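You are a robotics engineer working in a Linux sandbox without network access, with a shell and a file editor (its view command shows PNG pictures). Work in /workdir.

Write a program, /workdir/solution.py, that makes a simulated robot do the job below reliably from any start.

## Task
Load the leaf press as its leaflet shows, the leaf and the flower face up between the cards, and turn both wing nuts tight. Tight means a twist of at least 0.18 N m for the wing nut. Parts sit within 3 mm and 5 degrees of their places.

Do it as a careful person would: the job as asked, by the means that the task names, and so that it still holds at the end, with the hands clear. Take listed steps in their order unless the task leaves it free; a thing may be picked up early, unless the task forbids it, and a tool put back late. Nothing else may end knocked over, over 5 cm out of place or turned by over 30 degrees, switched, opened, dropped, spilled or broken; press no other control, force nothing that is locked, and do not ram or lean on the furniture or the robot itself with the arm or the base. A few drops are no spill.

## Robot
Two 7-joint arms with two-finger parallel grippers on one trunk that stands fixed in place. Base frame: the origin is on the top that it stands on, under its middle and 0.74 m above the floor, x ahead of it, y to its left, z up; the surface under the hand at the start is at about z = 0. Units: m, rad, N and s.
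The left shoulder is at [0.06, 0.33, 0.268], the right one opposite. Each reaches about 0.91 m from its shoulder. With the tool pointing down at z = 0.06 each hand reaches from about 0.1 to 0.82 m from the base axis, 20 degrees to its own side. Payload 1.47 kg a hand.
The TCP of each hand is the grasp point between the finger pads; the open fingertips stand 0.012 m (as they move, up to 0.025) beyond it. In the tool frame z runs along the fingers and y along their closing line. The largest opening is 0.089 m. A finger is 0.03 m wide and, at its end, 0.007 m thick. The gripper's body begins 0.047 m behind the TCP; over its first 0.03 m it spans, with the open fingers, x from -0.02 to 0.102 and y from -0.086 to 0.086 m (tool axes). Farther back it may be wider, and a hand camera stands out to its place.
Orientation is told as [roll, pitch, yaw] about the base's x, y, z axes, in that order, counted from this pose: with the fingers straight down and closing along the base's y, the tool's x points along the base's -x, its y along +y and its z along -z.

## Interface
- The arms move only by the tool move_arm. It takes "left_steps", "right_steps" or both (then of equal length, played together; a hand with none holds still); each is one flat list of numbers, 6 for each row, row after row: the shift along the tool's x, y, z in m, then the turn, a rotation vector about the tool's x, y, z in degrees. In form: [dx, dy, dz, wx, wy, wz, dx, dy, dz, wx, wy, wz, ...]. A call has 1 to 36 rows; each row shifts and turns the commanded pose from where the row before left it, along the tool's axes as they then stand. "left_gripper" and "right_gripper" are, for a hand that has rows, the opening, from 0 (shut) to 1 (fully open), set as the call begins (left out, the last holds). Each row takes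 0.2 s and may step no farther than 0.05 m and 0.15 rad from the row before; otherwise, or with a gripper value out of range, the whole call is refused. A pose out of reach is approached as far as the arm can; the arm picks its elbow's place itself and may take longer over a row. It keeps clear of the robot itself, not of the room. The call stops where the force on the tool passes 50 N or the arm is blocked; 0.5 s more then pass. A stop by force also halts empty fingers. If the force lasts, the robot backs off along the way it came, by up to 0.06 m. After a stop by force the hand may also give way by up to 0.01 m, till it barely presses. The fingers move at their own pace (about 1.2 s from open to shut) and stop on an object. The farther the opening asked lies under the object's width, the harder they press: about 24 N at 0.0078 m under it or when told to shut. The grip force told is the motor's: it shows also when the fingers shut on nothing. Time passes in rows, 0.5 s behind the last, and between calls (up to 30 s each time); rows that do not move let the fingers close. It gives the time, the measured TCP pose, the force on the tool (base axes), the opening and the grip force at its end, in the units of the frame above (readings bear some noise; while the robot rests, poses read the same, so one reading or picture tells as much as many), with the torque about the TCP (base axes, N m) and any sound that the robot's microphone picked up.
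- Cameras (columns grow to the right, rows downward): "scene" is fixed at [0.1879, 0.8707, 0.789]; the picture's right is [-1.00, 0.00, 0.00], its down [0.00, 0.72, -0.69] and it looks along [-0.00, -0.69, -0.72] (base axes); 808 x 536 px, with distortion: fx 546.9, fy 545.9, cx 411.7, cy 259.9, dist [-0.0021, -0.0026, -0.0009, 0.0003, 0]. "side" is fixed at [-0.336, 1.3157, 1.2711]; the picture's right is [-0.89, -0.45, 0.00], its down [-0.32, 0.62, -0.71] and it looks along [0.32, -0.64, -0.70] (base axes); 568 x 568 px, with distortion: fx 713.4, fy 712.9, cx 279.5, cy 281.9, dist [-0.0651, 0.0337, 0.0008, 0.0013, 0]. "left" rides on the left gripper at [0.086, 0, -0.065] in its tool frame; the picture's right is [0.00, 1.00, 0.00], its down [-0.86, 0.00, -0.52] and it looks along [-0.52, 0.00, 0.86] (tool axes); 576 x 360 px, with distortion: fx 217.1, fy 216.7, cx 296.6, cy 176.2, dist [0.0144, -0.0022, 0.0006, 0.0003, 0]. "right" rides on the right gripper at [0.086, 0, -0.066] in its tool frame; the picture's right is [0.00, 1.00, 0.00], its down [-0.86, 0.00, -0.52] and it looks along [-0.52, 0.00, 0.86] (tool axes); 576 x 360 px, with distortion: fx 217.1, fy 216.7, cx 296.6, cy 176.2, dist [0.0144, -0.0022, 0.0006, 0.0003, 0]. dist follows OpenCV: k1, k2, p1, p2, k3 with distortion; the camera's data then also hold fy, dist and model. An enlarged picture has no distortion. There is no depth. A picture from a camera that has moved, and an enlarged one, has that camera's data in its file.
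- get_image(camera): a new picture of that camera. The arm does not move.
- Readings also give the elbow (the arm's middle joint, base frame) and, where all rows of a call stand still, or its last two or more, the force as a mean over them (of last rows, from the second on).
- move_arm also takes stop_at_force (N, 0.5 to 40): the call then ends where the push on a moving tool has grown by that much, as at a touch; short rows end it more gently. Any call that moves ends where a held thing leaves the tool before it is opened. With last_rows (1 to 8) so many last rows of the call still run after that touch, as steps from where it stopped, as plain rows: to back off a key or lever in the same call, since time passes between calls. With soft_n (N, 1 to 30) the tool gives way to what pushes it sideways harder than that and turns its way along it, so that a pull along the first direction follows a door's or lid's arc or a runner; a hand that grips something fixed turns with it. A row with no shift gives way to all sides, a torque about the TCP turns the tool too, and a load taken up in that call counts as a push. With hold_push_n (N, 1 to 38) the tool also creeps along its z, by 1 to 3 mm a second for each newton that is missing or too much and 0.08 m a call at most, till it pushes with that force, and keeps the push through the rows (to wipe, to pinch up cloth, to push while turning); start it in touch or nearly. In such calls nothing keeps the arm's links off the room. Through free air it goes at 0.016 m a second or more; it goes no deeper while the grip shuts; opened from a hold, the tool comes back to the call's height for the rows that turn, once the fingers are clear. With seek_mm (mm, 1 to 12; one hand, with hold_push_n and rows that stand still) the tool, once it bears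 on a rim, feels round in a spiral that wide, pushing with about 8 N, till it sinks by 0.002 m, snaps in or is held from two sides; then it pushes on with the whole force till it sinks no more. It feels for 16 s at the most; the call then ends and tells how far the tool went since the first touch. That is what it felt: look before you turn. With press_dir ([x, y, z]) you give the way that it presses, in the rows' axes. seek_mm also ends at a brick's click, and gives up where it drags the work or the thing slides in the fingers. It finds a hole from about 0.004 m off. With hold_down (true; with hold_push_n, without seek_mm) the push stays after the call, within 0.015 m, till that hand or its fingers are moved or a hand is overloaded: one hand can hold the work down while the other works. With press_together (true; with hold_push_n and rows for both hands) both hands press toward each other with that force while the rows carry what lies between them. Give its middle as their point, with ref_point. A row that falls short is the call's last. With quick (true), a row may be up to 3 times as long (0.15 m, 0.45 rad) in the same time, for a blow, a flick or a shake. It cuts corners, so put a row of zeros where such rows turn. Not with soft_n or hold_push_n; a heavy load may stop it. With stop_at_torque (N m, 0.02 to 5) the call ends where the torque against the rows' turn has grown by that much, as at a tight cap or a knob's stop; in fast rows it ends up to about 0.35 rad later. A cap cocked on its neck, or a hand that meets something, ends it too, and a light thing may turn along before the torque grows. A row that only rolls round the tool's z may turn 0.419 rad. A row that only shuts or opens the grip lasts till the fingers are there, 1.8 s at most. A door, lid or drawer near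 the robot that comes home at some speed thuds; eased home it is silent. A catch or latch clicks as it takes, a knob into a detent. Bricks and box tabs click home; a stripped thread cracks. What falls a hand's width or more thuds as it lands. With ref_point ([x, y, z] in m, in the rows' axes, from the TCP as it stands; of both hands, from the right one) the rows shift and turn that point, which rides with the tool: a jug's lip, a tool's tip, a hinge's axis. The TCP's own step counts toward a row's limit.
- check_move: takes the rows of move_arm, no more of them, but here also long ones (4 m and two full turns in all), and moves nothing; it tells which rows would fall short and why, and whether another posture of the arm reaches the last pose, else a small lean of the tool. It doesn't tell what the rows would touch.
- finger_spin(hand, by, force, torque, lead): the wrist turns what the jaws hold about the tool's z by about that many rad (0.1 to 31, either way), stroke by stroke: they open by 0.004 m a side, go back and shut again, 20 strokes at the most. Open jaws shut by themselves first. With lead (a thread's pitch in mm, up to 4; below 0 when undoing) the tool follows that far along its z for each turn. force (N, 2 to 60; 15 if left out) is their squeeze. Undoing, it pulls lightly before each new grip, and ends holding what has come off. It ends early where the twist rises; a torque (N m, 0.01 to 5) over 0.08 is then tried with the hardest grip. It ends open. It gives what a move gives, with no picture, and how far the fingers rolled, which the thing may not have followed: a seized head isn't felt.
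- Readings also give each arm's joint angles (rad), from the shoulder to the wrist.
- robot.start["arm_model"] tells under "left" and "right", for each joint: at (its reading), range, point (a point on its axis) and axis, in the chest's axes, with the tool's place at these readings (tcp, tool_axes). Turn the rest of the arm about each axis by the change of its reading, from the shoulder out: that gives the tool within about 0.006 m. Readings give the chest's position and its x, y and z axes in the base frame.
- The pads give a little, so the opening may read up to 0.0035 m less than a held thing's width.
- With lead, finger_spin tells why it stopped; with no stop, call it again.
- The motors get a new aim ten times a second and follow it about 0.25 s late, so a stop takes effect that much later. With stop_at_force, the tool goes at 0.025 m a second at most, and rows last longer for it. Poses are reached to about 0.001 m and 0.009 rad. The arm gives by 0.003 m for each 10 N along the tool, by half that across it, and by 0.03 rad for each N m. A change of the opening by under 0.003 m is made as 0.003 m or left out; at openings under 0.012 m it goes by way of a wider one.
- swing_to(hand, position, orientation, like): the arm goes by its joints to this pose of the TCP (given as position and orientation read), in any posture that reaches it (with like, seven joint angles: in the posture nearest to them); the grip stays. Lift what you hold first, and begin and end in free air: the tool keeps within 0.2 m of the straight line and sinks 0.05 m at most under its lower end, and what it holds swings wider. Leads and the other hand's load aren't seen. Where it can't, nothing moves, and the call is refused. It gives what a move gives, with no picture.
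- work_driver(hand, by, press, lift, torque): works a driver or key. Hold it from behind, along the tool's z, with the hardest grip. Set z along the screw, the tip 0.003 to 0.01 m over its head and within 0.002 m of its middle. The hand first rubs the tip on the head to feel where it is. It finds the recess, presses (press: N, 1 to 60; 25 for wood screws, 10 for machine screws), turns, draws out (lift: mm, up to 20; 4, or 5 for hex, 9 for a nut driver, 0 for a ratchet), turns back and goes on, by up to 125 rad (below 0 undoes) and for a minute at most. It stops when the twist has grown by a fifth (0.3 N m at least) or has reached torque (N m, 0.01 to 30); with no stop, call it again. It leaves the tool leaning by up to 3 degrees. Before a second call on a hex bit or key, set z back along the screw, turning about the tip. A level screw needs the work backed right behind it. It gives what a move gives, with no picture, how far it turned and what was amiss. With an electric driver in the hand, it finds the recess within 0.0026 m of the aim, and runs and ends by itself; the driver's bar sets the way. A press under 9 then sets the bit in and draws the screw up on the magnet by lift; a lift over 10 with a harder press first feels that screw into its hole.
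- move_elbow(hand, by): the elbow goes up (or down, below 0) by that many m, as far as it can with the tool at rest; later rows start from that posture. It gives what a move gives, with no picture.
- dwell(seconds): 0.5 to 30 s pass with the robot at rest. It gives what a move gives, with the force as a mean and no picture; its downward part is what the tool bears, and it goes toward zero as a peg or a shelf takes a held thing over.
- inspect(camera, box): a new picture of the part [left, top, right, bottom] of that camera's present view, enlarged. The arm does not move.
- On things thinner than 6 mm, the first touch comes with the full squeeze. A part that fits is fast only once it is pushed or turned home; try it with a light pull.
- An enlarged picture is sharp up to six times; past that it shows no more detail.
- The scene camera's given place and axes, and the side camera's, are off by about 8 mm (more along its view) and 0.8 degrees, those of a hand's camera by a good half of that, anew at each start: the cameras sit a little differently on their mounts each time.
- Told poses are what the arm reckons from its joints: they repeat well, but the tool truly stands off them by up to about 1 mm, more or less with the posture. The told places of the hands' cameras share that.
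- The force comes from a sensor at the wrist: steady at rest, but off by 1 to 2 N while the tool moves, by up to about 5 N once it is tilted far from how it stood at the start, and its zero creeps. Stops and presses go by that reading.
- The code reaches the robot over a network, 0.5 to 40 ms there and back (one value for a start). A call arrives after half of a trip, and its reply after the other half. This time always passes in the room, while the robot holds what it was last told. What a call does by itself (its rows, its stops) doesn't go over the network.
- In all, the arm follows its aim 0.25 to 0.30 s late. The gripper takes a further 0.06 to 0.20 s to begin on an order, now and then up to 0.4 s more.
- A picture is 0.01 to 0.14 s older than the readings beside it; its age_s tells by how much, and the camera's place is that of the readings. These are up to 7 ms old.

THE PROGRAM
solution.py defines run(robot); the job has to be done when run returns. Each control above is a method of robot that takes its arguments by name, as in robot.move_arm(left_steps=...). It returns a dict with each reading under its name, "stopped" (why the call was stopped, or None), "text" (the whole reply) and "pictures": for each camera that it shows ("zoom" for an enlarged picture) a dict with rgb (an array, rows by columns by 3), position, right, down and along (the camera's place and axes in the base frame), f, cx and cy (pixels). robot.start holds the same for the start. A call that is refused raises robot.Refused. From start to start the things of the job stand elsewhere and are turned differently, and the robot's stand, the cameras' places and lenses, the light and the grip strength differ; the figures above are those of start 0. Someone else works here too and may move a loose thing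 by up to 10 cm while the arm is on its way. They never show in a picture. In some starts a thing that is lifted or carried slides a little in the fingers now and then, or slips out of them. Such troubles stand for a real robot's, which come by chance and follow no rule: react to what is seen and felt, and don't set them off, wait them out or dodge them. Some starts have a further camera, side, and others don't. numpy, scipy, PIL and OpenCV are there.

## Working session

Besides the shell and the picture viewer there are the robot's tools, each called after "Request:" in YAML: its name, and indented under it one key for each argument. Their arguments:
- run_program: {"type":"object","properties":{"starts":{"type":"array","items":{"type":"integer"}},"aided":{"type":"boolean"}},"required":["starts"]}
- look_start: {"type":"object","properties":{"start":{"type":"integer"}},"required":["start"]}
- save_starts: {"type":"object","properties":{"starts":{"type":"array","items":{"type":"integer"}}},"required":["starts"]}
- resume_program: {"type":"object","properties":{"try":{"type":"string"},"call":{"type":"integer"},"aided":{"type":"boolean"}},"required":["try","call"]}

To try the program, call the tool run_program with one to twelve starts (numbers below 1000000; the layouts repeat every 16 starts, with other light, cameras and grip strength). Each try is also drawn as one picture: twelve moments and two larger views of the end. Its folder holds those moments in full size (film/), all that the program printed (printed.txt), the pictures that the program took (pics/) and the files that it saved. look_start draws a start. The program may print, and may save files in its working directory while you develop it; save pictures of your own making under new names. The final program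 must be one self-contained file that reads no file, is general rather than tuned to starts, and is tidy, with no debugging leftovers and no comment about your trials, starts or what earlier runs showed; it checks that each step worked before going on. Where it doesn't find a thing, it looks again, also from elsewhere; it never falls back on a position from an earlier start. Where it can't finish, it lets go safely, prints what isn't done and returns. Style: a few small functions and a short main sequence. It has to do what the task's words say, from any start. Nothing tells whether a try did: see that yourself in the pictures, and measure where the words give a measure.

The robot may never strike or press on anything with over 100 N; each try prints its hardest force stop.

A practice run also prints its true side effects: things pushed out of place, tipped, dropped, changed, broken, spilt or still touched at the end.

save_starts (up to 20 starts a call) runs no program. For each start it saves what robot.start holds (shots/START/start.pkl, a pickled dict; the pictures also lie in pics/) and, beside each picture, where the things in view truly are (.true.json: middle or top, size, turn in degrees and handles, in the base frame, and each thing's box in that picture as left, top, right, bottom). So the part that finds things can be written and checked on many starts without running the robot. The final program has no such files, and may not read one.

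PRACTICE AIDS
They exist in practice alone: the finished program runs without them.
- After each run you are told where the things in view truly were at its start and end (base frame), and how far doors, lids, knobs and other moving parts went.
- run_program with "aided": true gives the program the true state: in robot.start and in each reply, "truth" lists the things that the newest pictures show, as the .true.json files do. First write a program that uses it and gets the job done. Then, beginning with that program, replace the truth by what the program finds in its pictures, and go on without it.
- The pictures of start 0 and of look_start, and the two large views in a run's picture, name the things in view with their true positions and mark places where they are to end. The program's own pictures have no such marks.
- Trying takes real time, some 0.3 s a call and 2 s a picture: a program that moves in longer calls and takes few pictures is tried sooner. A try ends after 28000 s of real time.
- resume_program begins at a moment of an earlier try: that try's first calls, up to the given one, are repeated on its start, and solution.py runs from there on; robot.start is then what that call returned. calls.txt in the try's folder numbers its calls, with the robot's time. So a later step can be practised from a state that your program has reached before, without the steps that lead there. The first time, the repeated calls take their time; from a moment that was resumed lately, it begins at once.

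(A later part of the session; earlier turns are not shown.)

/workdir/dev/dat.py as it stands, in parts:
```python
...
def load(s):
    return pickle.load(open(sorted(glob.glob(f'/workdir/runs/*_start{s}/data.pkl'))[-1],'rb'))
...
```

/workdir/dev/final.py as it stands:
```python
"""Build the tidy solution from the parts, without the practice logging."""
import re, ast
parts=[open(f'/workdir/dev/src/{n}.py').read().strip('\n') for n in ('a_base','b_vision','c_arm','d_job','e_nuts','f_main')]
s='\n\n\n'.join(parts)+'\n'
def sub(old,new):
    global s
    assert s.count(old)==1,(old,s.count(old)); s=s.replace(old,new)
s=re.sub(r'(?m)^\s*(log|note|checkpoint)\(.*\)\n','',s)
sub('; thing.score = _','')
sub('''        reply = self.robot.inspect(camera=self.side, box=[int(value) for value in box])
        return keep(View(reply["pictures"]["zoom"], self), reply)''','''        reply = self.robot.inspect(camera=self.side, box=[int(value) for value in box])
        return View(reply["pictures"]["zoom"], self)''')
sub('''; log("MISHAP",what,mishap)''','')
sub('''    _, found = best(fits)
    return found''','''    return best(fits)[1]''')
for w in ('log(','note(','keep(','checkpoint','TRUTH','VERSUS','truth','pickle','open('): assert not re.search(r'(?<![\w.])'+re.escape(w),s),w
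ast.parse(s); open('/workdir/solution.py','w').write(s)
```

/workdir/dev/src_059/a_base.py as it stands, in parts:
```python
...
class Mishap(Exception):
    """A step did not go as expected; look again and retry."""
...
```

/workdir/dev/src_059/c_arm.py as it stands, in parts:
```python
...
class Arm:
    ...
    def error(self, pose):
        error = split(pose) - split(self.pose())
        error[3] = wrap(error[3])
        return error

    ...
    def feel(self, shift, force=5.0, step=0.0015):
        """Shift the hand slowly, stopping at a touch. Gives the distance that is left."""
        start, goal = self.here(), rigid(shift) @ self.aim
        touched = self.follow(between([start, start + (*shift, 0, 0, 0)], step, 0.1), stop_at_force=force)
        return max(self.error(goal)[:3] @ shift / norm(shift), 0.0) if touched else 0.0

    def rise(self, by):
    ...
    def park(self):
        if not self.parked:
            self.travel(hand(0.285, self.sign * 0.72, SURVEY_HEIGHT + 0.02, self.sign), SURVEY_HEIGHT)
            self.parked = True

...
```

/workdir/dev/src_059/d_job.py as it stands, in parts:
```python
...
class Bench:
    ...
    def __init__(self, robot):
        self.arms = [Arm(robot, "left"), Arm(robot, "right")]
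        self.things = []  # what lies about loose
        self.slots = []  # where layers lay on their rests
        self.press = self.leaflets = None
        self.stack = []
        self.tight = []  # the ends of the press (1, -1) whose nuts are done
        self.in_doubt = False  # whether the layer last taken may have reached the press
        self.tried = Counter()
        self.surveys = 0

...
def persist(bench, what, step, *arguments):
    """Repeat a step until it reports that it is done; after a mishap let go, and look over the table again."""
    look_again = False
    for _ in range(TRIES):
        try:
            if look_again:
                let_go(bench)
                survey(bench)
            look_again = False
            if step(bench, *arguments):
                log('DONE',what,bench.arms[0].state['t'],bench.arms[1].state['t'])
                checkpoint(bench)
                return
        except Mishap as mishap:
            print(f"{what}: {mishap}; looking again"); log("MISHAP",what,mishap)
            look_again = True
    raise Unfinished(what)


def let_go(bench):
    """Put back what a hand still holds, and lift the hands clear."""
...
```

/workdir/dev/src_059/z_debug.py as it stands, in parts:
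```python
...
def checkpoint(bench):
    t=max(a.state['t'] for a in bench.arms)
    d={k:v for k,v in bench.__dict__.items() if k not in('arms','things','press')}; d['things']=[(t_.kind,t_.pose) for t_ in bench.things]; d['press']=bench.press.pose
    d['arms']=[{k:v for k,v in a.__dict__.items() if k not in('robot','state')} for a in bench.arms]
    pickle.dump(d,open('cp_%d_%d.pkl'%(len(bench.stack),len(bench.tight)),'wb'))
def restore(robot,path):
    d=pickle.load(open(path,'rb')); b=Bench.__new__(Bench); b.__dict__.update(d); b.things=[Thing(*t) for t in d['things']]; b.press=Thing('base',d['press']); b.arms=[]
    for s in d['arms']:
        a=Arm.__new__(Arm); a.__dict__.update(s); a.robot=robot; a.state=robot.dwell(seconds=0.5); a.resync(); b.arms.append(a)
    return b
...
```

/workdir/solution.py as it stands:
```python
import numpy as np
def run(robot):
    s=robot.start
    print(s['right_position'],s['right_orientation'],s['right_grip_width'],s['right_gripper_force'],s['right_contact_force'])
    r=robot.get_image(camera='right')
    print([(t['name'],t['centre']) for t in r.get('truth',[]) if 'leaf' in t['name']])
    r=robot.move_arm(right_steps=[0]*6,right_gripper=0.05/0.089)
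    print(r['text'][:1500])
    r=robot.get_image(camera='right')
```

```bash
cd /workdir/dev && cat ed.py && python - <<'EOF'
from ed import *
sub(C,'''        return max(self.error(goal)[:3] @ shift / norm(shift), 0.0) if touched else 0.0
''','''        left = max(self.error(goal)[:3] @ shift / norm(shift), 0.0)
        if not touched and left > 0.006:
            raise Mishap(f"the {self.side} arm does not get that far")
        return left if touched else 0.0
''')
sub(D,'''        self.arms = [Arm(robot, "left"), Arm(robot, "right")]
''','''        self.robot, self.arms = robot, [Arm(robot, "left"), Arm(robot, "right")]
''')
sub(D,'''        except Mishap as mishap:
            print(f"{what}''','''        except (Mishap, bench.robot.Refused) as mishap:
            print(f"{what}''')
sub(Z,"not in('arms','things','press')","not in('robot','arms','things','press')")
sub(Z,"b.arms=[]","b.arms=[]; b.robot=robot")
EOF
python final.py && python lint.py; wc -l ../solution.py; grep -n '#' ../solution.py | cut -c1-150
```

```text
def sub(p, old, new):
    s=open(p).read(); assert s.count(old)==1, (p, old[:60], s.count(old)); open(p,'w').write(s.replace(old,new))
def between(p, a, b, new):
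    s=open(p).read(); i=s.index(a); j=s.index(b,i) if b else len(s); open(p,'w').write(s[:i]+new+s[j:])
A,B,C,D,N,F,Z=[f'/workdir/dev/src/{n}.py' for n in ('a_base','b_vision','c_arm','d_job','e_nuts','f_main','z_debug')]
unused top []
unused in push_slab ['bench']
unused in draw_slab ['bench']
unused in restage ['arm']
unused attrs set()
1586 ../solution.py
23:# brightness and warmth of colour against the table's, as tones() gives them
31:NUT_DROOP, NUT_ROLL = 0.56, 0.34  # a lying nut may tip over onto both wings, or roll onto one, by these angles
37:COLUMN_BERTH = 0.1  # a load keeps this far from the axis of an arm's column
38:LEAFLET_LEAN = 0.68  # a leaflet's face goes back by this share of its height
39:LANE_X = 0.29  # between the arms' columns and the leaflet a hand can turn with its load
59:# ---------------------------------------------------------------- geometry
142:# ---------------------------------------------------------------- vision
506:# ---------------------------------------------------------------- arms
687:# ---------------------------------------------------------------- the workplace
694:        self.things = []  # what lies about loose
695:        self.slots = []  # where layers lay on their rests
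698:        self.tight = []  # the ends of the press (1, -1) whose nuts are done
699:        self.in_doubt = False  # whether the layer last taken may have reached the press
911:# ---------------------------------------------------------------- taking and putting
1046:# ---------------------------------------------------------------- the press
1288:# ---------------------------------------------------------------- the wing nuts
```

```bash
cd /workdir/runs && for d in 059*; do echo -n "$d: "; grep -E '^(  step|DONE wing)' $d/log.txt | awk '/step/{s=s" "$3} /DONE/{n=split(s,a," "); printf "[%d steps: %s %s %s %s] ", n, a[n-3],a[n-2],a[n-1],a[n]; s=""}'; echo; done; tail -32 ../solution.py; sed -n 1,58p ../solution.py
```

```text
059_start130: [8 steps: 0.29 0.32 0.34 0.37] [7 steps: 0.26 0.29 0.32 0.36] 
059_start132: [7 steps: 0.28 0.32 0.33 0.36] [8 steps: 0.2 0.3 0.41 0.44] 
059_start133: [8 steps: 0.28 0.29 0.33 0.39] [7 steps: 0.14 0.3 0.43 0.38] 
059_start138: [8 steps: 0.24 0.37 0.32 0.35] [9 steps: 0.28 0.29 0.36 0.39] 
059_start139: [8 steps: 0.3 0.28 0.29 0.4] [9 steps: 0.26 0.3 0.37 0.39] 
059_start140: [7 steps: 0.29 0.28 0.35 0.38] [9 steps: 0.29 0.26 0.34 0.37] 
059_start141: [8 steps: 0.31 0.29 0.34 0.35] [9 steps: 0.27 0.34 0.32 0.36] 
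059_start142: [8 steps: 0.28 0.3 0.37 0.4] [8 steps: 0.27 0.32 0.35 0.4] 
    arm, (action, *details) = bench.choose(options, f"take nut {len(bench.tight) + 1}")
    action(bench, arm, nut, *details)
    return end in bench.tight


def first_look(bench):
    for arm in bench.arms:
        arm.park()
    survey(bench)
    return True


def clear_hands(bench):
    let_go(bench)
    for arm in bench.arms:
        arm.park()
    return True


def run(robot):
    bench = Bench(robot)
    try:
        persist(bench, "finding the parts", first_look)
        persist(bench, "making room", make_room)
        for number, kind in enumerate(ORDER, 1):
            persist(bench, f"layer {number} ({kind})", add_layer, kind)
        for number, end in enumerate((1, -1), 1):
            persist(bench, f"wing nut {number}", add_nut, end)
    except Unfinished as step:
        print(f"Not done: {step} and all after it.")
    with suppress(Mishap, robot.Refused):
        clear_hands(bench)
"""Load the leaf press (card, leaf, card, flower, card, top board) and turn both wing nuts tight.

Everything is found with the hand cameras. Poses are 4 x 4 matrices in the base frame. A slab's frame lies
in the middle of its top face with x along it; a nut's lies in its bottom face with x along its wings.
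"""
from collections import Counter
from contextlib import suppress
from copy import copy
from dataclasses import dataclass
from functools import cache
from itertools import product

import cv2
import numpy as np
from numpy.linalg import inv, norm
from scipy.optimize import least_squares, minimize
from scipy.spatial.transform import Rotation

PI = np.pi
ORDER = ("card", "leaf", "card", "flower", "card", "board")
SIZE = {"base": (0.21, 0.072, 0.015), "board": (0.2, 0.056, 0.012), "card": (0.2, 0.056, 0.004),
        "leaf": (0.2, 0.056, 0.003), "flower": (0.2, 0.056, 0.003), "rail": (0.014, 0.076, 0.014)}
# brightness and warmth of colour against the table's, as tones() gives them
TONES = (("wood", 0.22, 0.145), ("wood", 0.45, 0.055), ("wood", 0.65, -0.02), ("leaf", 0.75, -0.25),
         ("flower", 0.5, -0.6), ("table", 0, 0.01), ("rest", 0.2, -0.03), ("grey", 0, -0.25), ("blue", -0.1, -0.6))
SLAB_VIEW = (0.26, 0.12)
REST_TOP, RAIL_X = 0.014, 0.06
STUD_X, STUD_TOP, STUD_TIP_RADIUS, HOLE_RADIUS = 0.086, 0.054, 0.002, 0.0039
HUB_RADIUS, HUB_HEIGHT, NUT_SPAN, WING_THICKNESS = 0.007, 0.009, 0.033, 0.003
WING_OUTLINE = np.array([(6.5, 2.8), (13, 5), (16.5, 11.3), (16, 15.8), (12.7, 17.8), (9.5, 16.2), (5.8, 9.3)]) / 1000
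NUT_DROOP, NUT_ROLL = 0.56, 0.34  # a lying nut may tip over onto both wings, or roll onto one, by these angles
FINE_CELL = 0.0003
FINE_AXIS = np.arange(-150, 151) * FINE_CELL
BRUSH = cv2.getStructuringElement(cv2.MORPH_ELLIPSE, (13, 13))
NUT_BLOCK, STUD_BLOCK = (0.034, 0.034), (0.01, 0.01)
FULL_OPENING, GRIP_DEPTH = 0.089, 0.0068
COLUMN_BERTH = 0.1  # a load keeps this far from the axis of an arm's column
LEAFLET_LEAN = 0.68  # a leaflet's face goes back by this share of its height
LANE_X = 0.29  # between the arms' columns and the leaflet a hand can turn with its load
CARRY_HEIGHT, NUT_CARRY_HEIGHT, LOOK_HEIGHT, SURVEY_HEIGHT = 0.086, 0.11, 0.15, 0.33
TIGHT_TWIST, LEAST_TWIST, MOST_STROKES = 0.32, 0.23, 20
TRIES = 20


class Mishap(Exception):
    """A step did not go as expected; look again and retry."""


class Unfinished(Exception):
    """The job cannot be finished."""


@dataclass(eq=False)
class Thing:
    kind: str
    pose: np.ndarray
```

```bash
cd /workdir/dev && python - <<'EOF'
from ed import *
sub(F,'''    let_go(bench)
    for arm in bench.arms:
        arm.park()
    return True
''','''    let_go(bench)
    for arm in bench.arms:
        arm.park()
''')
EOF
python final.py && python lint.py && rm -rf src_061 && cp -r src src_061 && cp ../solution.py sol_final_061.py
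python - <<'EOF'
import glob, pickle, numpy as np, cv2, sys
sys.path.insert(0,'/workdir')
import solution as S
tiles=[]
for d in sorted(glob.glob('/workdir/runs/056*')+glob.glob('/workdir/runs/059*')):
    bestv=None
    for k in range(6):
        v=pickle.load(open(f'{d}/v{k:03d}.pkl','rb'))
        rgb=v['rgb']; w=(rgb.min(2)>2.2*np.median(rgb.min(2)))[:130].astype(np.uint8)
        n,l,st,_=cv2.connectedComponentsWithStats(w)
        if n<2: continue
        i=1+st[1:,4].argmax()
        if bestv is None or st[i,4]>bestv[0]: bestv=(st[i,4],rgb,st[i])
    _,rgb,(x,y,w,h,_)=bestv
    tiles.append(cv2.resize(rgb[max(y-5,0):y+h+5,max(x-5,0):x+w+5],(380,260),interpolation=cv2.INTER_CUBIC))
im=np.vstack([np.hstack(tiles[i:i+4]) for i in range(0,16,4)])
cv2.imwrite('/workdir/dev/a.png',im[...,::-1])
EOF
```

```text
unused top []
unused in push_slab ['bench']
unused in draw_slab ['bench']
unused in restage ['arm']
unused attrs set()
```

View /workdir/dev/a.png

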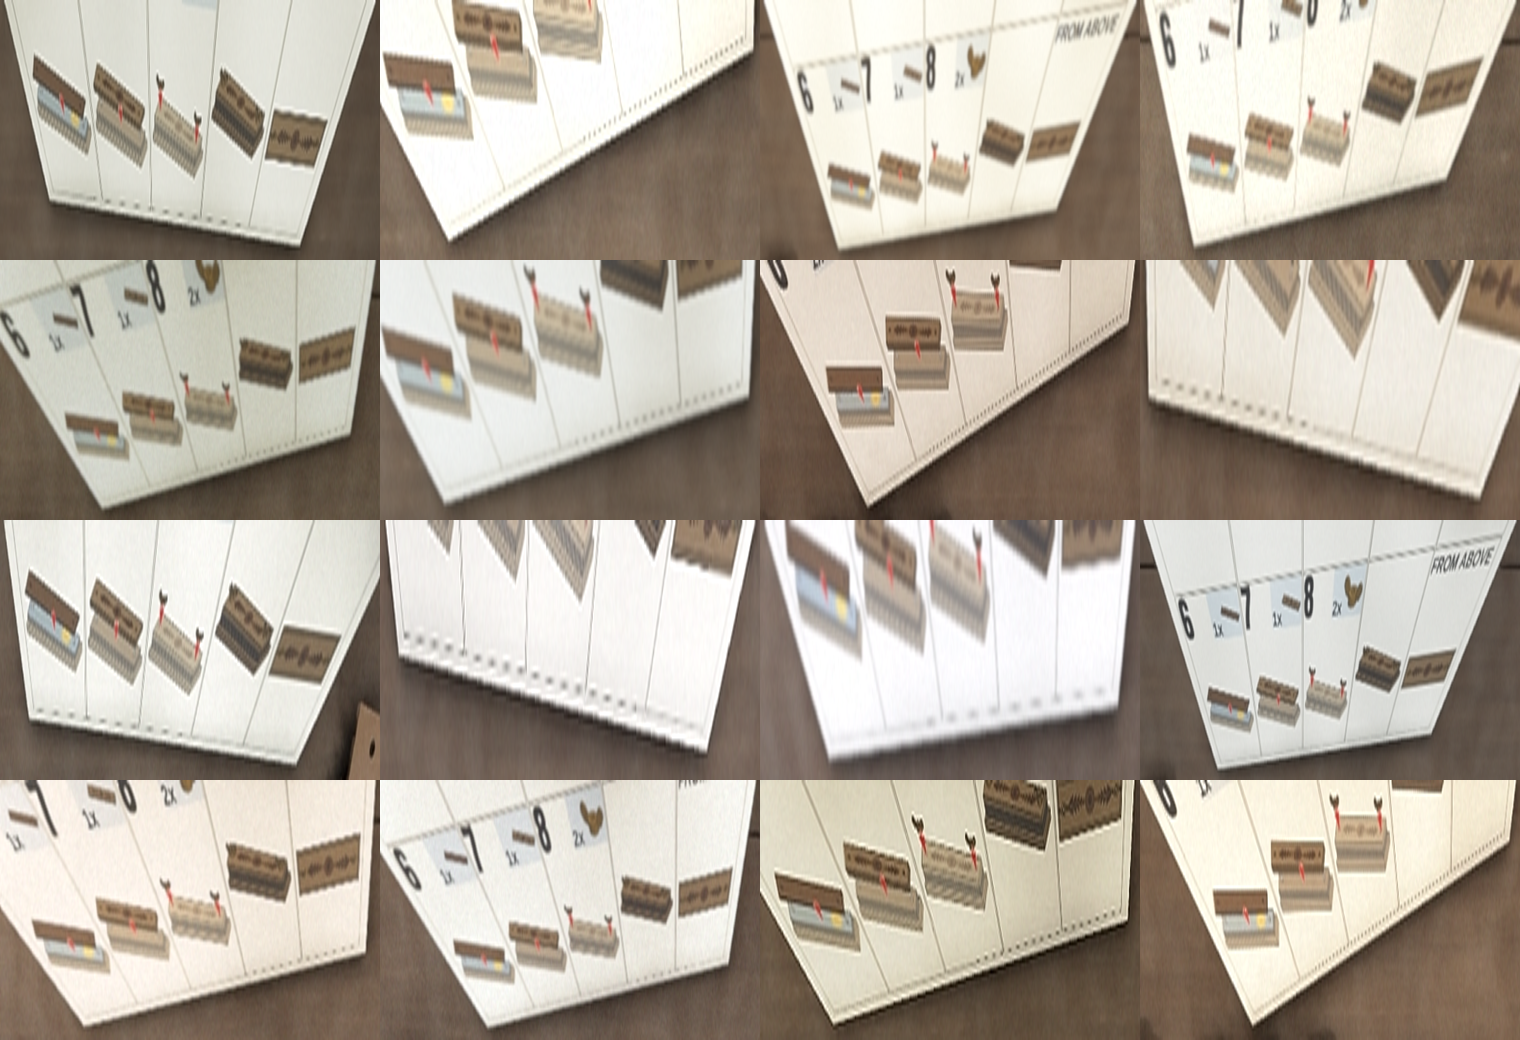

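Request:
run_program:
  starts: [144,145,146,147,148,149,150,151,152,153,154,155]
  aided: false

```text
start 144: the program ran to its end; ended at 1591 s after 1046 calls; force stops 0; side effects: none; picture: runs/061_start144/film.png
truly, at the start (base frame, m): press base middle [0.216, 0.057, 0.027], turned 2.0 degrees; corrugated card middle [0.33, 0.353, 0.016], turned 20.0 degrees; leaf blotter middle [0.254, -0.208, 0.016], turned -21.0 degrees; corrugated card middle [0.3, 0.433, 0.016], turned 20.0 degrees; flower blotter middle [0.359, 0.272, 0.016], turned 20.0 degrees; corrugated card middle [0.284, -0.127, 0.016], turned -21.0 degrees; top board middle [0.176, 0.526, 0.018], turned 174.0 degrees; wing nut middle [0.423, 0.137, 0.007], turned -157.0 degrees; wing nut middle [0.378, 0.027, 0.007], turned -50.0 degrees; leaf press leaflet middle [0.608, 0.136, 0.133], turned -94.0 degrees; long slatted rest middle [0.315, 0.393, 0.007], turned -70.0 degrees; mesh screen middle [0.357, 0.761, 0.06], turned 0.0 degrees; mesh screen middle [0.357, 0.797, 0.06], turned 0.0 degrees; mesh screen middle [0.357, 0.833, 0.06], turned 0.0 degrees; short slatted rest middle [0.269, -0.168, 0.007], turned -111.0 degrees; screen stand middle [0.357, 0.815, 0.018], turned -90.0 degrees
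truly, at the end (base frame, m): press base middle [0.22, 0.048, 0.027], turned -26.0 degrees; corrugated card middle [0.221, 0.048, 0.032], turned -26.0 degrees; leaf blotter middle [0.22, 0.048, 0.021], turned -26.0 degrees; corrugated card middle [0.22, 0.048, 0.025], turned -26.0 degrees; flower blotter middle [0.221, 0.048, 0.028], turned -26.0 degrees; corrugated card middle [0.22, 0.048, 0.018], turned -26.0 degrees; top board middle [0.22, 0.049, 0.04], turned 154.0 degrees; wing nut middle [0.143, 0.086, 0.055], turned 130.0 degrees; wing nut middle [0.298, 0.011, 0.055], turned -79.0 degrees; mesh screen middle [0.357, 0.761, 0.06], turned 0.0 degrees; mesh screen middle [0.357, 0.797, 0.06], turned 0.0 degrees; mesh screen middle [0.357, 0.833, 0.06], turned 0.0 degrees; flower brew flagon middle [0.377, -0.805, 0.068], turned -90.0 degrees; mesh screen middle [0.357, 0.869, 0.06], turned 0.0 degrees; screen stand middle [0.357, 0.815, 0.018], turned -90.0 degrees; red airlock middle [0.417, -0.552, 0.051], turned -90.0 degrees
wing nut 2: the fingers did not close on the part; looking again

start 145: the program ran to its end; ended at 1478 s after 971 calls; force stops 0; side effects: none; picture: runs/061_start145/film.png
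truly, at the start (base frame, m): press base middle [0.194, -0.086, 0.027], turned -88.0 degrees; corrugated card middle [0.287, 0.158, 0.016], turned 0.0 degrees; leaf blotter middle [0.245, -0.374, 0.016], turned -13.0 degrees; corrugated card middle [0.287, 0.244, 0.016], turned 0.0 degrees; flower blotter middle [0.287, 0.072, 0.016], turned 0.0 degrees; corrugated card middle [0.264, -0.29, 0.016], turned -13.0 degrees; top board middle [0.278, 0.391, 0.015], turned -146.0 degrees; wing nut middle [0.333, -0.049, 0.007], turned 55.0 degrees; wing nut middle [0.327, -0.2, 0.007], turned -145.0 degrees; short slatted rest middle [0.255, -0.332, 0.007], turned -103.0 degrees; leaf press leaflet middle [0.558, -0.059, 0.133], turned -92.0 degrees; root brew flagon middle [0.327, -0.525, 0.068], turned -90.0 degrees; long slatted rest middle [0.287, 0.201, 0.007], turned -90.0 degrees; airlock bell middle [0.202, -0.475, 0.016], turned -90.0 degrees; yellow bung middle [0.212, -0.545, 0.014], turned -90.0 degrees; yellow airlock cap middle [0.367, -0.61, 0.006], turned -90.0 degrees
truly, at the end (base frame, m): press base middle [0.193, -0.092, 0.027], turned -94.0 degrees; corrugated card middle [0.194, -0.092, 0.032], turned -94.0 degrees; leaf blotter middle [0.193, -0.092, 0.021], turned -94.0 degrees; corrugated card middle [0.193, -0.093, 0.025], turned -94.0 degrees; flower blotter middle [0.194, -0.093, 0.028], turned -94.0 degrees; corrugated card middle [0.193, -0.092, 0.018], turned 85.0 degrees; top board middle [0.194, -0.093, 0.04], turned 86.0 degrees; wing nut middle [0.187, -0.178, 0.055], turned -107.0 degrees; wing nut middle [0.2, -0.007, 0.055], turned -32.0 degrees; mesh screen middle [0.307, 0.719, 0.06], turned 0.0 degrees; mesh screen middle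 [0.307, 0.683, 0.06], turned 0.0 degrees; mesh screen middle [0.307, 0.647, 0.06], turned 0.0 degrees; red airlock middle [0.367, -0.702, 0.051], turned -90.0 degrees; airlock block middle [0.367, -0.74, 0.017], turned -90.0 degrees; root brew flagon middle [0.327, -0.525, 0.068], turned -90.0 degrees; yellow airlock cap middle [0.367, -0.61, 0.006], turned -90.0 degrees

start 146: the program ran to its end; ended at 1460 s after 993 calls; force stops 0; side effects: none; picture: runs/061_start146/film.png
truly, at the start (base frame, m): press base middle [0.259, -0.194, 0.027], turned 16.0 degrees; corrugated card middle [0.263, 0.103, 0.016], turned -7.0 degrees; leaf blotter middle [0.364, -0.44, 0.016], turned -9.0 degrees; corrugated card middle [0.273, 0.189, 0.016], turned -7.0 degrees; flower blotter middle [0.253, 0.018, 0.016], turned -7.0 degrees; corrugated card middle [0.378, -0.355, 0.016], turned -9.0 degrees; top board middle [0.369, 0.348, 0.006], turned -42.0 degrees; wing nut middle [0.338, -0.08, 0.007], turned 11.0 degrees; wing nut middle [0.396, -0.14, 0.007], turned -88.0 degrees; leaf press leaflet middle [0.565, -0.061, 0.133], turned -93.0 degrees; long slatted rest middle [0.268, 0.146, 0.007], turned -97.0 degrees; short slatted rest middle [0.371, -0.397, 0.007], turned -99.0 degrees; root brew flagon middle [0.377, -0.575, 0.068], turned -90.0 degrees; airlock bell middle [0.252, -0.525, 0.016], turned -90.0 degrees
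truly, at the end (base frame, m): press base middle [0.235, -0.169, 0.027], turned -13.0 degrees; corrugated card middle [0.236, -0.169, 0.032], turned -12.0 degrees; leaf blotter middle [0.236, -0.168, 0.021], turned -12.0 degrees; corrugated card middle [0.236, -0.168, 0.025], turned -12.0 degrees; flower blotter middle [0.236, -0.168, 0.028], turned -12.0 degrees; corrugated card middle [0.236, -0.168, 0.018], turned -12.0 degrees; top board middle [0.236, -0.168, 0.04], turned -12.0 degrees; wing nut middle [0.319, -0.187, 0.055], turned 148.0 degrees; wing nut middle [0.151, -0.15, 0.055], turned 103.0 degrees; mesh screen middle [0.357, 0.669, 0.06], turned 0.0 degrees; mesh screen middle [0.357, 0.633, 0.06], turned 0.0 degrees; mesh screen middle [0.357, 0.597, 0.06], turned 0.0 degrees; red airlock middle [0.417, -0.752, 0.051], turned -90.0 degrees; mesh screen middle [0.357, 0.561, 0.06], turned 0.0 degrees; root brew flagon middle [0.377, -0.575, 0.068], turned -90.0 degrees; yellow bung middle [0.262, -0.595, 0.014], turned -90.0 degrees

start 147: the program ran to its end; ended at 1610 s after 1048 calls; force stops 0; side effects: none; picture: runs/061_start147/film.png
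truly, at the start (base frame, m): press base middle [0.215, -0.089, 0.027], turned -85.0 degrees; corrugated card middle [0.245, 0.16, 0.016], turned -1.0 degrees; leaf blotter middle [0.291, -0.365, 0.016], turned 0.0 degrees; corrugated card middle [0.247, 0.246, 0.016], turned -1.0 degrees; flower blotter middle [0.243, 0.074, 0.016], turned -1.0 degrees; corrugated card middle [0.291, -0.279, 0.016], turned 0.0 degrees; top board middle [0.255, 0.389, 0.014], turned 50.0 degrees; wing nut middle [0.362, -0.112, 0.007], turned 51.0 degrees; wing nut middle [0.294, -0.113, 0.007], turned 137.0 degrees; leaf press leaflet middle [0.511, 0.035, 0.133], turned -91.0 degrees; short slatted rest middle [0.291, -0.322, 0.007], turned -90.0 degrees; long slatted rest middle [0.246, 0.203, 0.007], turned -91.0 degrees; root brew flagon middle [0.327, -0.525, 0.068], turned -90.0 degrees
truly, at the end (base frame, m): press base middle [0.214, -0.094, 0.027], turned -93.0 degrees; corrugated card middle [0.215, -0.094, 0.032], turned 87.0 degrees; leaf blotter middle [0.214, -0.094, 0.021], turned -93.0 degrees; corrugated card middle [0.215, -0.094, 0.025], turned -93.0 degrees; flower blotter middle [0.214, -0.093, 0.028], turned -93.0 degrees; corrugated card middle [0.214, -0.093, 0.018], turned 87.0 degrees; top board middle [0.214, -0.093, 0.04], turned -93.0 degrees; wing nut middle [0.218, -0.008, 0.055], turned 148.0 degrees; wing nut middle [0.211, -0.18, 0.055], turned 73.0 degrees; mesh screen middle [0.307, 0.719, 0.06], turned 0.0 degrees; mesh screen middle [0.307, 0.683, 0.06], turned 0.0 degrees; mesh screen middle [0.307, 0.647, 0.06], turned 0.0 degrees; red airlock middle [0.367, -0.702, 0.051], turned -90.0 degrees; mesh screen middle [0.307, 0.611,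 0.06], turned 0.0 degrees; screen stand middle [0.307, 0.665, 0.018], turned -90.0 degrees; airlock block middle [0.367, -0.74, 0.017], turned -90.0 degrees
layer 4 (flower): the left arm stopped short (the held thing left the tool); looking again

start 148: the program ran to its end; ended at 1446 s after 967 calls; force stops 0; side effects: none; picture: runs/061_start148/film.png
truly, at the start (base frame, m): press base middle [0.23, 0.155, 0.027], turned 164.0 degrees; corrugated card middle [0.263, 0.472, 0.016], turned -9.0 degrees; leaf blotter middle [0.235, -0.153, 0.016], turned 5.0 degrees; corrugated card middle [0.277, 0.557, 0.016], turned -9.0 degrees; flower blotter middle [0.249, 0.387, 0.016], turned -9.0 degrees; corrugated card middle [0.227, -0.068, 0.016], turned 5.0 degrees; top board middle [0.392, 0.6, 0.016], turned 136.0 degrees; wing nut middle [0.333, 0.25, 0.007], turned -177.0 degrees; wing nut middle [0.43, 0.137, 0.007], turned -92.0 degrees; leaf press leaflet middle [0.614, 0.232, 0.133], turned -94.0 degrees; long slatted rest middle [0.27, 0.514, 0.007], turned -99.0 degrees; root brew flagon middle [0.377, -0.275, 0.068], turned -90.0 degrees; short slatted rest middle [0.231, -0.11, 0.007], turned -85.0 degrees; airlock bell middle [0.252, -0.225, 0.016], turned -90.0 degrees
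truly, at the end (base frame, m): press base middle [0.243, 0.142, 0.027], turned 165.0 degrees; corrugated card middle [0.243, 0.142, 0.032], turned -14.0 degrees; leaf blotter middle [0.243, 0.143, 0.021], turned -14.0 degrees; corrugated card middle [0.244, 0.142, 0.025], turned -15.0 degrees; flower blotter middle [0.244, 0.142, 0.028], turned -14.0 degrees; corrugated card middle [0.244, 0.143, 0.018], turned -15.0 degrees; top board middle [0.243, 0.143, 0.04], turned 165.0 degrees; wing nut middle [0.326, 0.121, 0.055], turned 103.0 degrees; wing nut middle [0.16, 0.164, 0.055], turned 139.0 degrees; flower brew flagon middle [0.377, -0.705, 0.068], turned -90.0 degrees; mesh screen middle [0.357, 0.861, 0.06], turned 0.0 degrees; mesh screen middle [0.357, 0.897, 0.06], turned 0.0 degrees; mesh screen middle [0.357, 0.933, 0.06], turned 0.0 degrees; mesh screen middle [0.357, 0.969, 0.06], turned 0.0 degrees; screen stand middle [0.357, 0.915, 0.018], turned -90.0 degrees; long slatted rest middle [0.27, 0.514, 0.007], turned -99.0 degrees

start 149: the program ran to its end; ended at 2245 s after 1393 calls; force stops 0; side effects: none; picture: runs/061_start149/film.png
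truly, at the start (base frame, m): press base middle [0.192, -0.167, 0.027], turned 159.0 degrees; corrugated card middle [0.271, 0.104, 0.016], turned 2.0 degrees; leaf blotter middle [0.316, -0.414, 0.016], turned -16.0 degrees; corrugated card middle [0.267, 0.19, 0.016], turned 2.0 degrees; flower blotter middle [0.274, 0.018, 0.016], turned 2.0 degrees; corrugated card middle [0.339, -0.331, 0.016], turned -16.0 degrees; top board middle [0.302, 0.329, 0.016], turned -97.0 degrees; wing nut middle [0.352, -0.222, 0.007], turned 107.0 degrees; wing nut middle [0.412, -0.133, 0.007], turned 12.0 degrees; short slatted rest middle [0.328, -0.373, 0.007], turned -106.0 degrees; leaf press leaflet middle [0.598, -0.205, 0.133], turned -88.0 degrees; root brew flagon middle [0.377, -0.575, 0.068], turned -90.0 degrees; airlock bell middle [0.252, -0.525, 0.016], turned -90.0 degrees; long slatted rest middle [0.269, 0.147, 0.007], turned -88.0 degrees; yellow bung middle [0.262, -0.595, 0.014], turned -90.0 degrees; yellow airlock cap middle [0.417, -0.66, 0.006], turned -90.0 degrees
truly, at the end (base frame, m): press base middle [0.18, -0.179, 0.027], turned 155.0 degrees; corrugated card middle [0.179, -0.179, 0.025], turned -25.0 degrees; leaf blotter middle [0.18, -0.18, 0.021], turned -24.0 degrees; corrugated card middle [0.18, -0.179, 0.032], turned -25.0 degrees; flower blotter middle [0.18, -0.18, 0.028], turned -25.0 degrees; corrugated card middle [0.18, -0.179, 0.018], turned -25.0 degrees; top board middle [0.18, -0.179, 0.04], turned -25.0 degrees; wing nut middle [0.258, -0.215, 0.055], turned 63.0 degrees; wing nut middle [0.102, -0.144, 0.055], turned 112.0 degrees; mesh screen middle [0.357, 0.669, 0.06], turned 0.0 degrees; mesh screen middle [0.357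, 0.633, 0.06], turned 0.0 degrees; mesh screen middle [0.357, 0.597, 0.06], turned 0.0 degrees; red airlock middle [0.417, -0.752, 0.051], turned -90.0 degrees; mesh screen middle [0.357, 0.561, 0.06], turned 0.0 degrees; root brew flagon middle [0.377, -0.575, 0.068], turned -90.0 degrees; yellow bung middle [0.262, -0.595, 0.014], turned -90.0 degrees
layer 4 (flower): the right arm stopped short (the held thing left the tool); looking again
layer 6 (board): the left arm stopped short (out of reach); looking again
layer 6 (board): the left arm stopped short (out of reach); looking again
wing nut 1: the left arm stopped short (out of reach); looking again
wing nut 2: the fingers did not close on the part; looking again

start 150: the program ran to its end; ended at 1457 s after 956 calls; force stops 0; side effects: none; picture: runs/061_start150/film.png
truly, at the start (base frame, m): press base middle [0.233, 0.06, 0.027], turned -174.0 degrees; corrugated card middle [0.32, 0.296, 0.016], turned -2.0 degrees; leaf blotter middle [0.225, -0.197, 0.016], turned 15.0 degrees; corrugated card middle [0.323, 0.382, 0.016], turned -2.0 degrees; flower blotter middle [0.317, 0.21, 0.016], turned -2.0 degrees; corrugated card middle [0.202, -0.114, 0.016], turned 15.0 degrees; top board middle [0.243, 0.52, 0.017], turned -64.0 degrees; wing nut middle [0.428, 0.102, 0.007], turned -52.0 degrees; wing nut middle [0.359, -0.034, 0.007], turned -18.0 degrees; long slatted rest middle [0.322, 0.339, 0.007], turned -92.0 degrees; leaf press leaflet middle [0.588, 0.156, 0.133], turned -99.0 degrees; short slatted rest middle [0.213, -0.156, 0.007], turned -75.0 degrees; mesh screen middle [0.357, 0.761, 0.06], turned 0.0 degrees; root brew flagon middle [0.377, -0.375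, 0.068], turned -90.0 degrees; airlock bell middle [0.252, -0.325, 0.016], turned -90.0 degrees
truly, at the end (base frame, m): press base middle [0.229, 0.053, 0.027], turned -176.0 degrees; corrugated card middle [0.23, 0.053, 0.025], turned 3.0 degrees; leaf blotter middle [0.23, 0.053, 0.021], turned 4.0 degrees; corrugated card middle [0.228, 0.054, 0.032], turned 4.0 degrees; flower blotter middle [0.229, 0.053, 0.028], turned 4.0 degrees; corrugated card middle [0.23, 0.053, 0.018], turned 4.0 degrees; top board middle [0.229, 0.053, 0.04], turned -176.0 degrees; wing nut middle [0.143, 0.048, 0.055], turned 103.0 degrees; wing nut middle [0.315, 0.058, 0.055], turned -73.0 degrees; mesh screen middle [0.357, 0.761, 0.06], turned 0.0 degrees; mesh screen middle [0.357, 0.797, 0.06], turned 0.0 degrees; mesh screen middle [0.357, 0.833, 0.06], turned 0.0 degrees; flower brew flagon middle [0.377, -0.805, 0.068], turned -90.0 degrees; mesh screen middle [0.357, 0.869, 0.06], turned 0.0 degrees; screen stand middle [0.357, 0.815, 0.018], turned -90.0 degrees; red airlock middle [0.417, -0.552, 0.051], turned -90.0 degrees

start 151: the program ran to its end; ended at 1436 s after 957 calls; force stops 0; side effects: none; picture: runs/061_start151/film.png
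truly, at the start (base frame, m): press base middle [0.255, -0.012, 0.027], turned -97.0 degrees; corrugated card middle [0.249, 0.278, 0.016], turned -19.0 degrees; leaf blotter middle [0.299, -0.355, 0.016], turned 5.0 degrees; corrugated card middle [0.277, 0.359, 0.016], turned -19.0 degrees; flower blotter middle [0.22, 0.197, 0.016], turned -19.0 degrees; corrugated card middle [0.292, -0.269, 0.016], turned 5.0 degrees; top board middle [0.391, 0.418, 0.018], turned 157.0 degrees; wing nut middle [0.335, -0.009, 0.007], turned -97.0 degrees; wing nut middle [0.38, -0.012, 0.007], turned 136.0 degrees; leaf press leaflet middle [0.602, 0.039, 0.133], turned -94.0 degrees; long slatted rest middle [0.263, 0.318, 0.007], turned -109.0 degrees; short slatted rest middle [0.296, -0.312, 0.007], turned -85.0 degrees; root brew flagon middle [0.377, -0.475, 0.068], turned -90.0 degrees; airlock bell middle [0.252, -0.425, 0.016], turned -90.0 degrees
truly, at the end (base frame, m): press base middle [0.249, -0.004, 0.027], turned -102.0 degrees; corrugated card middle [0.249, -0.004, 0.032], turned -102.0 degrees; leaf blotter middle [0.25, -0.004, 0.021], turned 78.0 degrees; corrugated card middle [0.249, -0.004, 0.025], turned -102.0 degrees; flower blotter middle [0.25, -0.005, 0.028], turned 78.0 degrees; corrugated card middle [0.25, -0.004, 0.018], turned 78.0 degrees; top board middle [0.249, -0.003, 0.04], turned 77.0 degrees; wing nut middle [0.267, 0.08, 0.055], turned -84.0 degrees; wing nut middle [0.231, -0.088, 0.055], turned 143.0 degrees; mesh screen middle [0.357, 0.733, 0.06], turned 0.0 degrees; mesh screen middle [0.357, 0.697, 0.06], turned 0.0 degrees; mesh screen middle [0.357, 0.769, 0.06], turned 0.0 degrees; mesh screen middle [0.357, 0.661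, 0.06], turned 0.0 degrees; red airlock middle [0.417, -0.652, 0.051], turned -90.0 degrees; screen stand middle [0.357, 0.715, 0.018], turned -90.0 degrees; airlock block middle [0.417, -0.69, 0.017], turned -90.0 degrees

start 152: the program ran to its end; ended at 1429 s after 942 calls; force stops 0; side effects: none; picture: runs/061_start152/film.png
truly, at the start (base frame, m): press base middle [0.202, -0.046, 0.027], turned 47.0 degrees; corrugated card middle [0.294, 0.209, 0.016], turned 1.0 degrees; leaf blotter middle [0.296, -0.36, 0.016], turned -2.0 degrees; corrugated card middle [0.292, 0.295, 0.016], turned 1.0 degrees; flower blotter middle [0.295, 0.123, 0.016], turned 1.0 degrees; corrugated card middle [0.299, -0.274, 0.016], turned -2.0 degrees; top board middle [0.448, 0.473, 0.006], turned -179.0 degrees; wing nut middle [0.337, -0.096, 0.007], turned -25.0 degrees; wing nut middle [0.423, -0.118, 0.007], turned 31.0 degrees; leaf press leaflet middle [0.567, 0.026, 0.133], turned -93.0 degrees; long slatted rest middle [0.293, 0.252, 0.007], turned -89.0 degrees; short slatted rest middle [0.297, -0.317, 0.007], turned -92.0 degrees; root brew flagon middle [0.377, -0.475, 0.068], turned -90.0 degrees; airlock bell middle [0.252, -0.425, 0.016], turned -90.0 degrees
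truly, at the end (base frame, m): press base middle [0.201, -0.044, 0.027], turned 42.0 degrees; corrugated card middle [0.201, -0.045, 0.032], turned -138.0 degrees; leaf blotter middle [0.201, -0.044, 0.021], turned 42.0 degrees; corrugated card middle [0.201, -0.044, 0.025], turned -138.0 degrees; flower blotter middle [0.201, -0.044, 0.028], turned 42.0 degrees; corrugated card middle [0.201, -0.044, 0.018], turned 42.0 degrees; top board middle [0.202, -0.043, 0.04], turned 42.0 degrees; wing nut middle [0.265, 0.013, 0.055], turned 101.0 degrees; wing nut middle [0.137, -0.102, 0.055], turned 148.0 degrees; mesh screen middle [0.357, 0.733, 0.06], turned 0.0 degrees; mesh screen middle [0.357, 0.697, 0.06], turned 0.0 degrees; mesh screen middle [0.357, 0.661, 0.06], turned 0.0 degrees; red airlock middle [0.417, -0.652, 0.051], turned -90.0 degrees; screen stand middle [0.357, 0.715, 0.018], turned -90.0 degrees; airlock block middle [0.417, -0.69, 0.017], turned -90.0 degrees; flower brew flagon middle [0.377, -0.905, 0.068], turned -90.0 degrees

start 153: the program ran to its end; ended at 1502 s after 1000 calls; force stops 0; side effects: none; picture: runs/061_start153/film.png
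truly, at the start (base frame, m): press base middle [0.226, 0.147, 0.027], turned -13.0 degrees; corrugated card middle [0.252, 0.381, 0.016], turned 8.0 degrees; leaf blotter middle [0.222, -0.082, 0.016], turned 30.0 degrees; corrugated card middle [0.241, 0.466, 0.016], turned 8.0 degrees; flower blotter middle [0.263, 0.295, 0.016], turned 8.0 degrees; corrugated card middle [0.18, -0.007, 0.016], turned 30.0 degrees; top board middle [0.181, 0.546, 0.02], turned -150.0 degrees; wing nut middle [0.428, 0.167, 0.007], turned -141.0 degrees; wing nut middle [0.405, 0.07, 0.009], turned -81.0 degrees; leaf press leaflet middle [0.602, 0.13, 0.133], turned -81.0 degrees; long slatted rest middle [0.247, 0.423, 0.007], turned -82.0 degrees; root brew flagon middle [0.377, -0.275, 0.068], turned -90.0 degrees; short slatted rest middle [0.201, -0.044, 0.007], turned -60.0 degrees; airlock bell middle [0.252, -0.225, 0.016], turned -90.0 degrees
truly, at the end (base frame, m): press base middle [0.223, 0.147, 0.027], turned -17.0 degrees; corrugated card middle [0.223, 0.147, 0.032], turned -16.0 degrees; leaf blotter middle [0.223, 0.148, 0.021], turned -17.0 degrees; corrugated card middle [0.223, 0.148, 0.025], turned -17.0 degrees; flower blotter middle [0.223, 0.147, 0.028], turned -17.0 degrees; corrugated card middle [0.224, 0.147, 0.018], turned -17.0 degrees; top board middle [0.222, 0.148, 0.04], turned 164.0 degrees; wing nut middle [0.141, 0.173, 0.055], turned 76.0 degrees; wing nut middle [0.305, 0.122, 0.055], turned -71.0 degrees; flower brew flagon middle [0.377, -0.705, 0.068], turned -90.0 degrees; mesh screen middle [0.357, 0.861, 0.06], turned 0.0 degrees; mesh screen middle [0.357, 0.897, 0.06], turned 0.0 degrees; mesh screen middle [0.357, 0.933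, 0.06], turned 0.0 degrees; mesh screen middle [0.357, 0.969, 0.06], turned 0.0 degrees; screen stand middle [0.357, 0.915, 0.018], turned -90.0 degrees; red airlock middle [0.417, -0.452, 0.051], turned -90.0 degrees
layer 1 (card): the right arm stopped short (the held thing left the tool); looking again

start 154: the program ran to its end; ended at 2029 s after 1260 calls; force stops 0; side effects: none; picture: runs/061_start154/film.png
truly, at the start (base frame, m): press base middle [0.166, -0.183, 0.027], turned 11.0 degrees; corrugated card middle [0.218, 0.062, 0.016], turned 6.0 degrees; leaf blotter middle [0.275, -0.481, 0.016], turned -11.0 degrees; corrugated card middle [0.209, 0.147, 0.016], turned 6.0 degrees; flower blotter middle [0.227, -0.024, 0.016], turned 6.0 degrees; corrugated card middle [0.291, -0.397, 0.016], turned -11.0 degrees; top board middle [0.364, 0.31, 0.006], turned -77.0 degrees; wing nut middle [0.318, -0.158, 0.007], turned -178.0 degrees; wing nut middle [0.315, -0.243, 0.007], turned -150.0 degrees; leaf press leaflet middle [0.531, -0.092, 0.133], turned -87.0 degrees; root brew flagon middle [0.327, -0.625, 0.068], turned -90.0 degrees; short slatted rest middle [0.283, -0.439, 0.007], turned -101.0 degrees; long slatted rest middle [0.213, 0.105, 0.007], turned -84.0 degrees; airlock bell middle [0.202, -0.575, 0.016], turned -90.0 degrees; yellow airlock cap middle [0.367, -0.71, 0.006], turned -90.0 degrees; yellow bung middle [0.212, -0.645, 0.014], turned -90.0 degrees
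truly, at the end (base frame, m): press base middle [0.147, -0.134, 0.027], turned -11.0 degrees; corrugated card middle [0.147, -0.134, 0.032], turned -11.0 degrees; leaf blotter middle [0.147, -0.134, 0.021], turned -11.0 degrees; corrugated card middle [0.147, -0.134, 0.025], turned -11.0 degrees; flower blotter middle [0.147, -0.134, 0.028], turned -11.0 degrees; corrugated card middle [0.147, -0.134, 0.018], turned -11.0 degrees; top board middle [0.146, -0.134, 0.04], turned -11.0 degrees; wing nut middle [0.232, -0.15, 0.055], turned -36.0 degrees; wing nut middle [0.063, -0.119, 0.055], turned 120.0 degrees; red airlock middle [0.367, -0.802, 0.051], turned -90.0 degrees; root brew flagon middle [0.327, -0.625, 0.068], turned -90.0 degrees; mesh screen middle [0.307, 0.583, 0.06], turned 0.0 degrees; mesh screen middle [0.307, 0.547, 0.06], turned 0.0 degrees; yellow bung middle [0.212, -0.645, 0.014], turned -90.0 degrees; yellow airlock cap middle [0.367, -0.71, 0.006], turned -90.0 degrees; mesh screen middle [0.307, 0.511, 0.06], turned 0.0 degrees
layer 2 (leaf): the leaf does not go over the studs; looking again
wing nut 2: the nut does not sit on the stud; looking again
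wing nut 2: the nut does not sit on the stud; looking again

start 155: the program ran to its end; ended at 2507 s after 1541 calls; force stops 0; side effects: none; picture: runs/061_start155/film.png
truly, at the start (base frame, m): press base middle [0.196, -0.077, 0.027], turned 111.0 degrees; corrugated card middle [0.224, 0.185, 0.016], turned -9.0 degrees; leaf blotter middle [0.25, -0.355, 0.016], turned 6.0 degrees; corrugated card middle [0.238, 0.27, 0.016], turned -9.0 degrees; flower blotter middle [0.21, 0.1, 0.016], turned -9.0 degrees; corrugated card middle [0.241, -0.27, 0.016], turned 6.0 degrees; top board middle [0.234, 0.372, 0.02], turned 175.0 degrees; wing nut middle [0.334, -0.087, 0.007], turned -50.0 degrees; wing nut middle [0.319, -0.144, 0.007], turned 7.0 degrees; leaf press leaflet middle [0.556, -0.135, 0.133], turned -85.0 degrees; short slatted rest middle [0.245, -0.312, 0.007], turned -84.0 degrees; long slatted rest middle [0.231, 0.227, 0.007], turned -99.0 degrees; root brew flagon middle [0.327, -0.525, 0.068], turned -90.0 degrees; airlock bell middle [0.202, -0.475, 0.016], turned -90.0 degrees
truly, at the end (base frame, m): press base middle [0.203, -0.072, 0.027], turned 102.0 degrees; corrugated card middle [0.204, -0.072, 0.018], turned -78.0 degrees; leaf blotter middle [0.203, -0.072, 0.021], turned -78.0 degrees; corrugated card middle [0.203, -0.073, 0.032], turned -78.0 degrees; flower blotter middle [0.202, -0.072, 0.028], turned -78.0 degrees; corrugated card middle [0.204, -0.073, 0.025], turned 102.0 degrees; top board middle [0.203, -0.073, 0.04], turned 102.0 degrees; wing nut middle [0.221, -0.157, 0.055], turned -107.0 degrees; wing nut middle [0.185, 0.012, 0.055], turned -32.0 degrees; mesh screen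 middle [0.307, 0.719, 0.06], turned 0.0 degrees; mesh screen middle [0.307, 0.683, 0.06], turned 0.0 degrees; mesh screen middle [0.307, 0.647, 0.06], turned 0.0 degrees; red airlock middle [0.367, -0.702, 0.051], turned -90.0 degrees; mesh screen middle [0.307, 0.611, 0.06], turned 0.0 degrees; screen stand middle [0.307, 0.665, 0.018], turned -90.0 degrees; airlock block middle [0.367, -0.74, 0.017], turned -90.0 degrees
layer 2 (leaf): the right arm stopped short (the held thing left the tool); looking again
layer 3 (card): the right arm stopped short (the held thing left the tool); looking again
layer 4 (flower): the left arm stopped short (the held thing left the tool); looking again
wing nut 1: the left arm stopped short (the held thing left the tool); looking again
wing nut 1: the left arm stopped short (the held thing left the tool); looking again
wing nut 1: the left arm stopped short (the held thing left the tool); looking again
```

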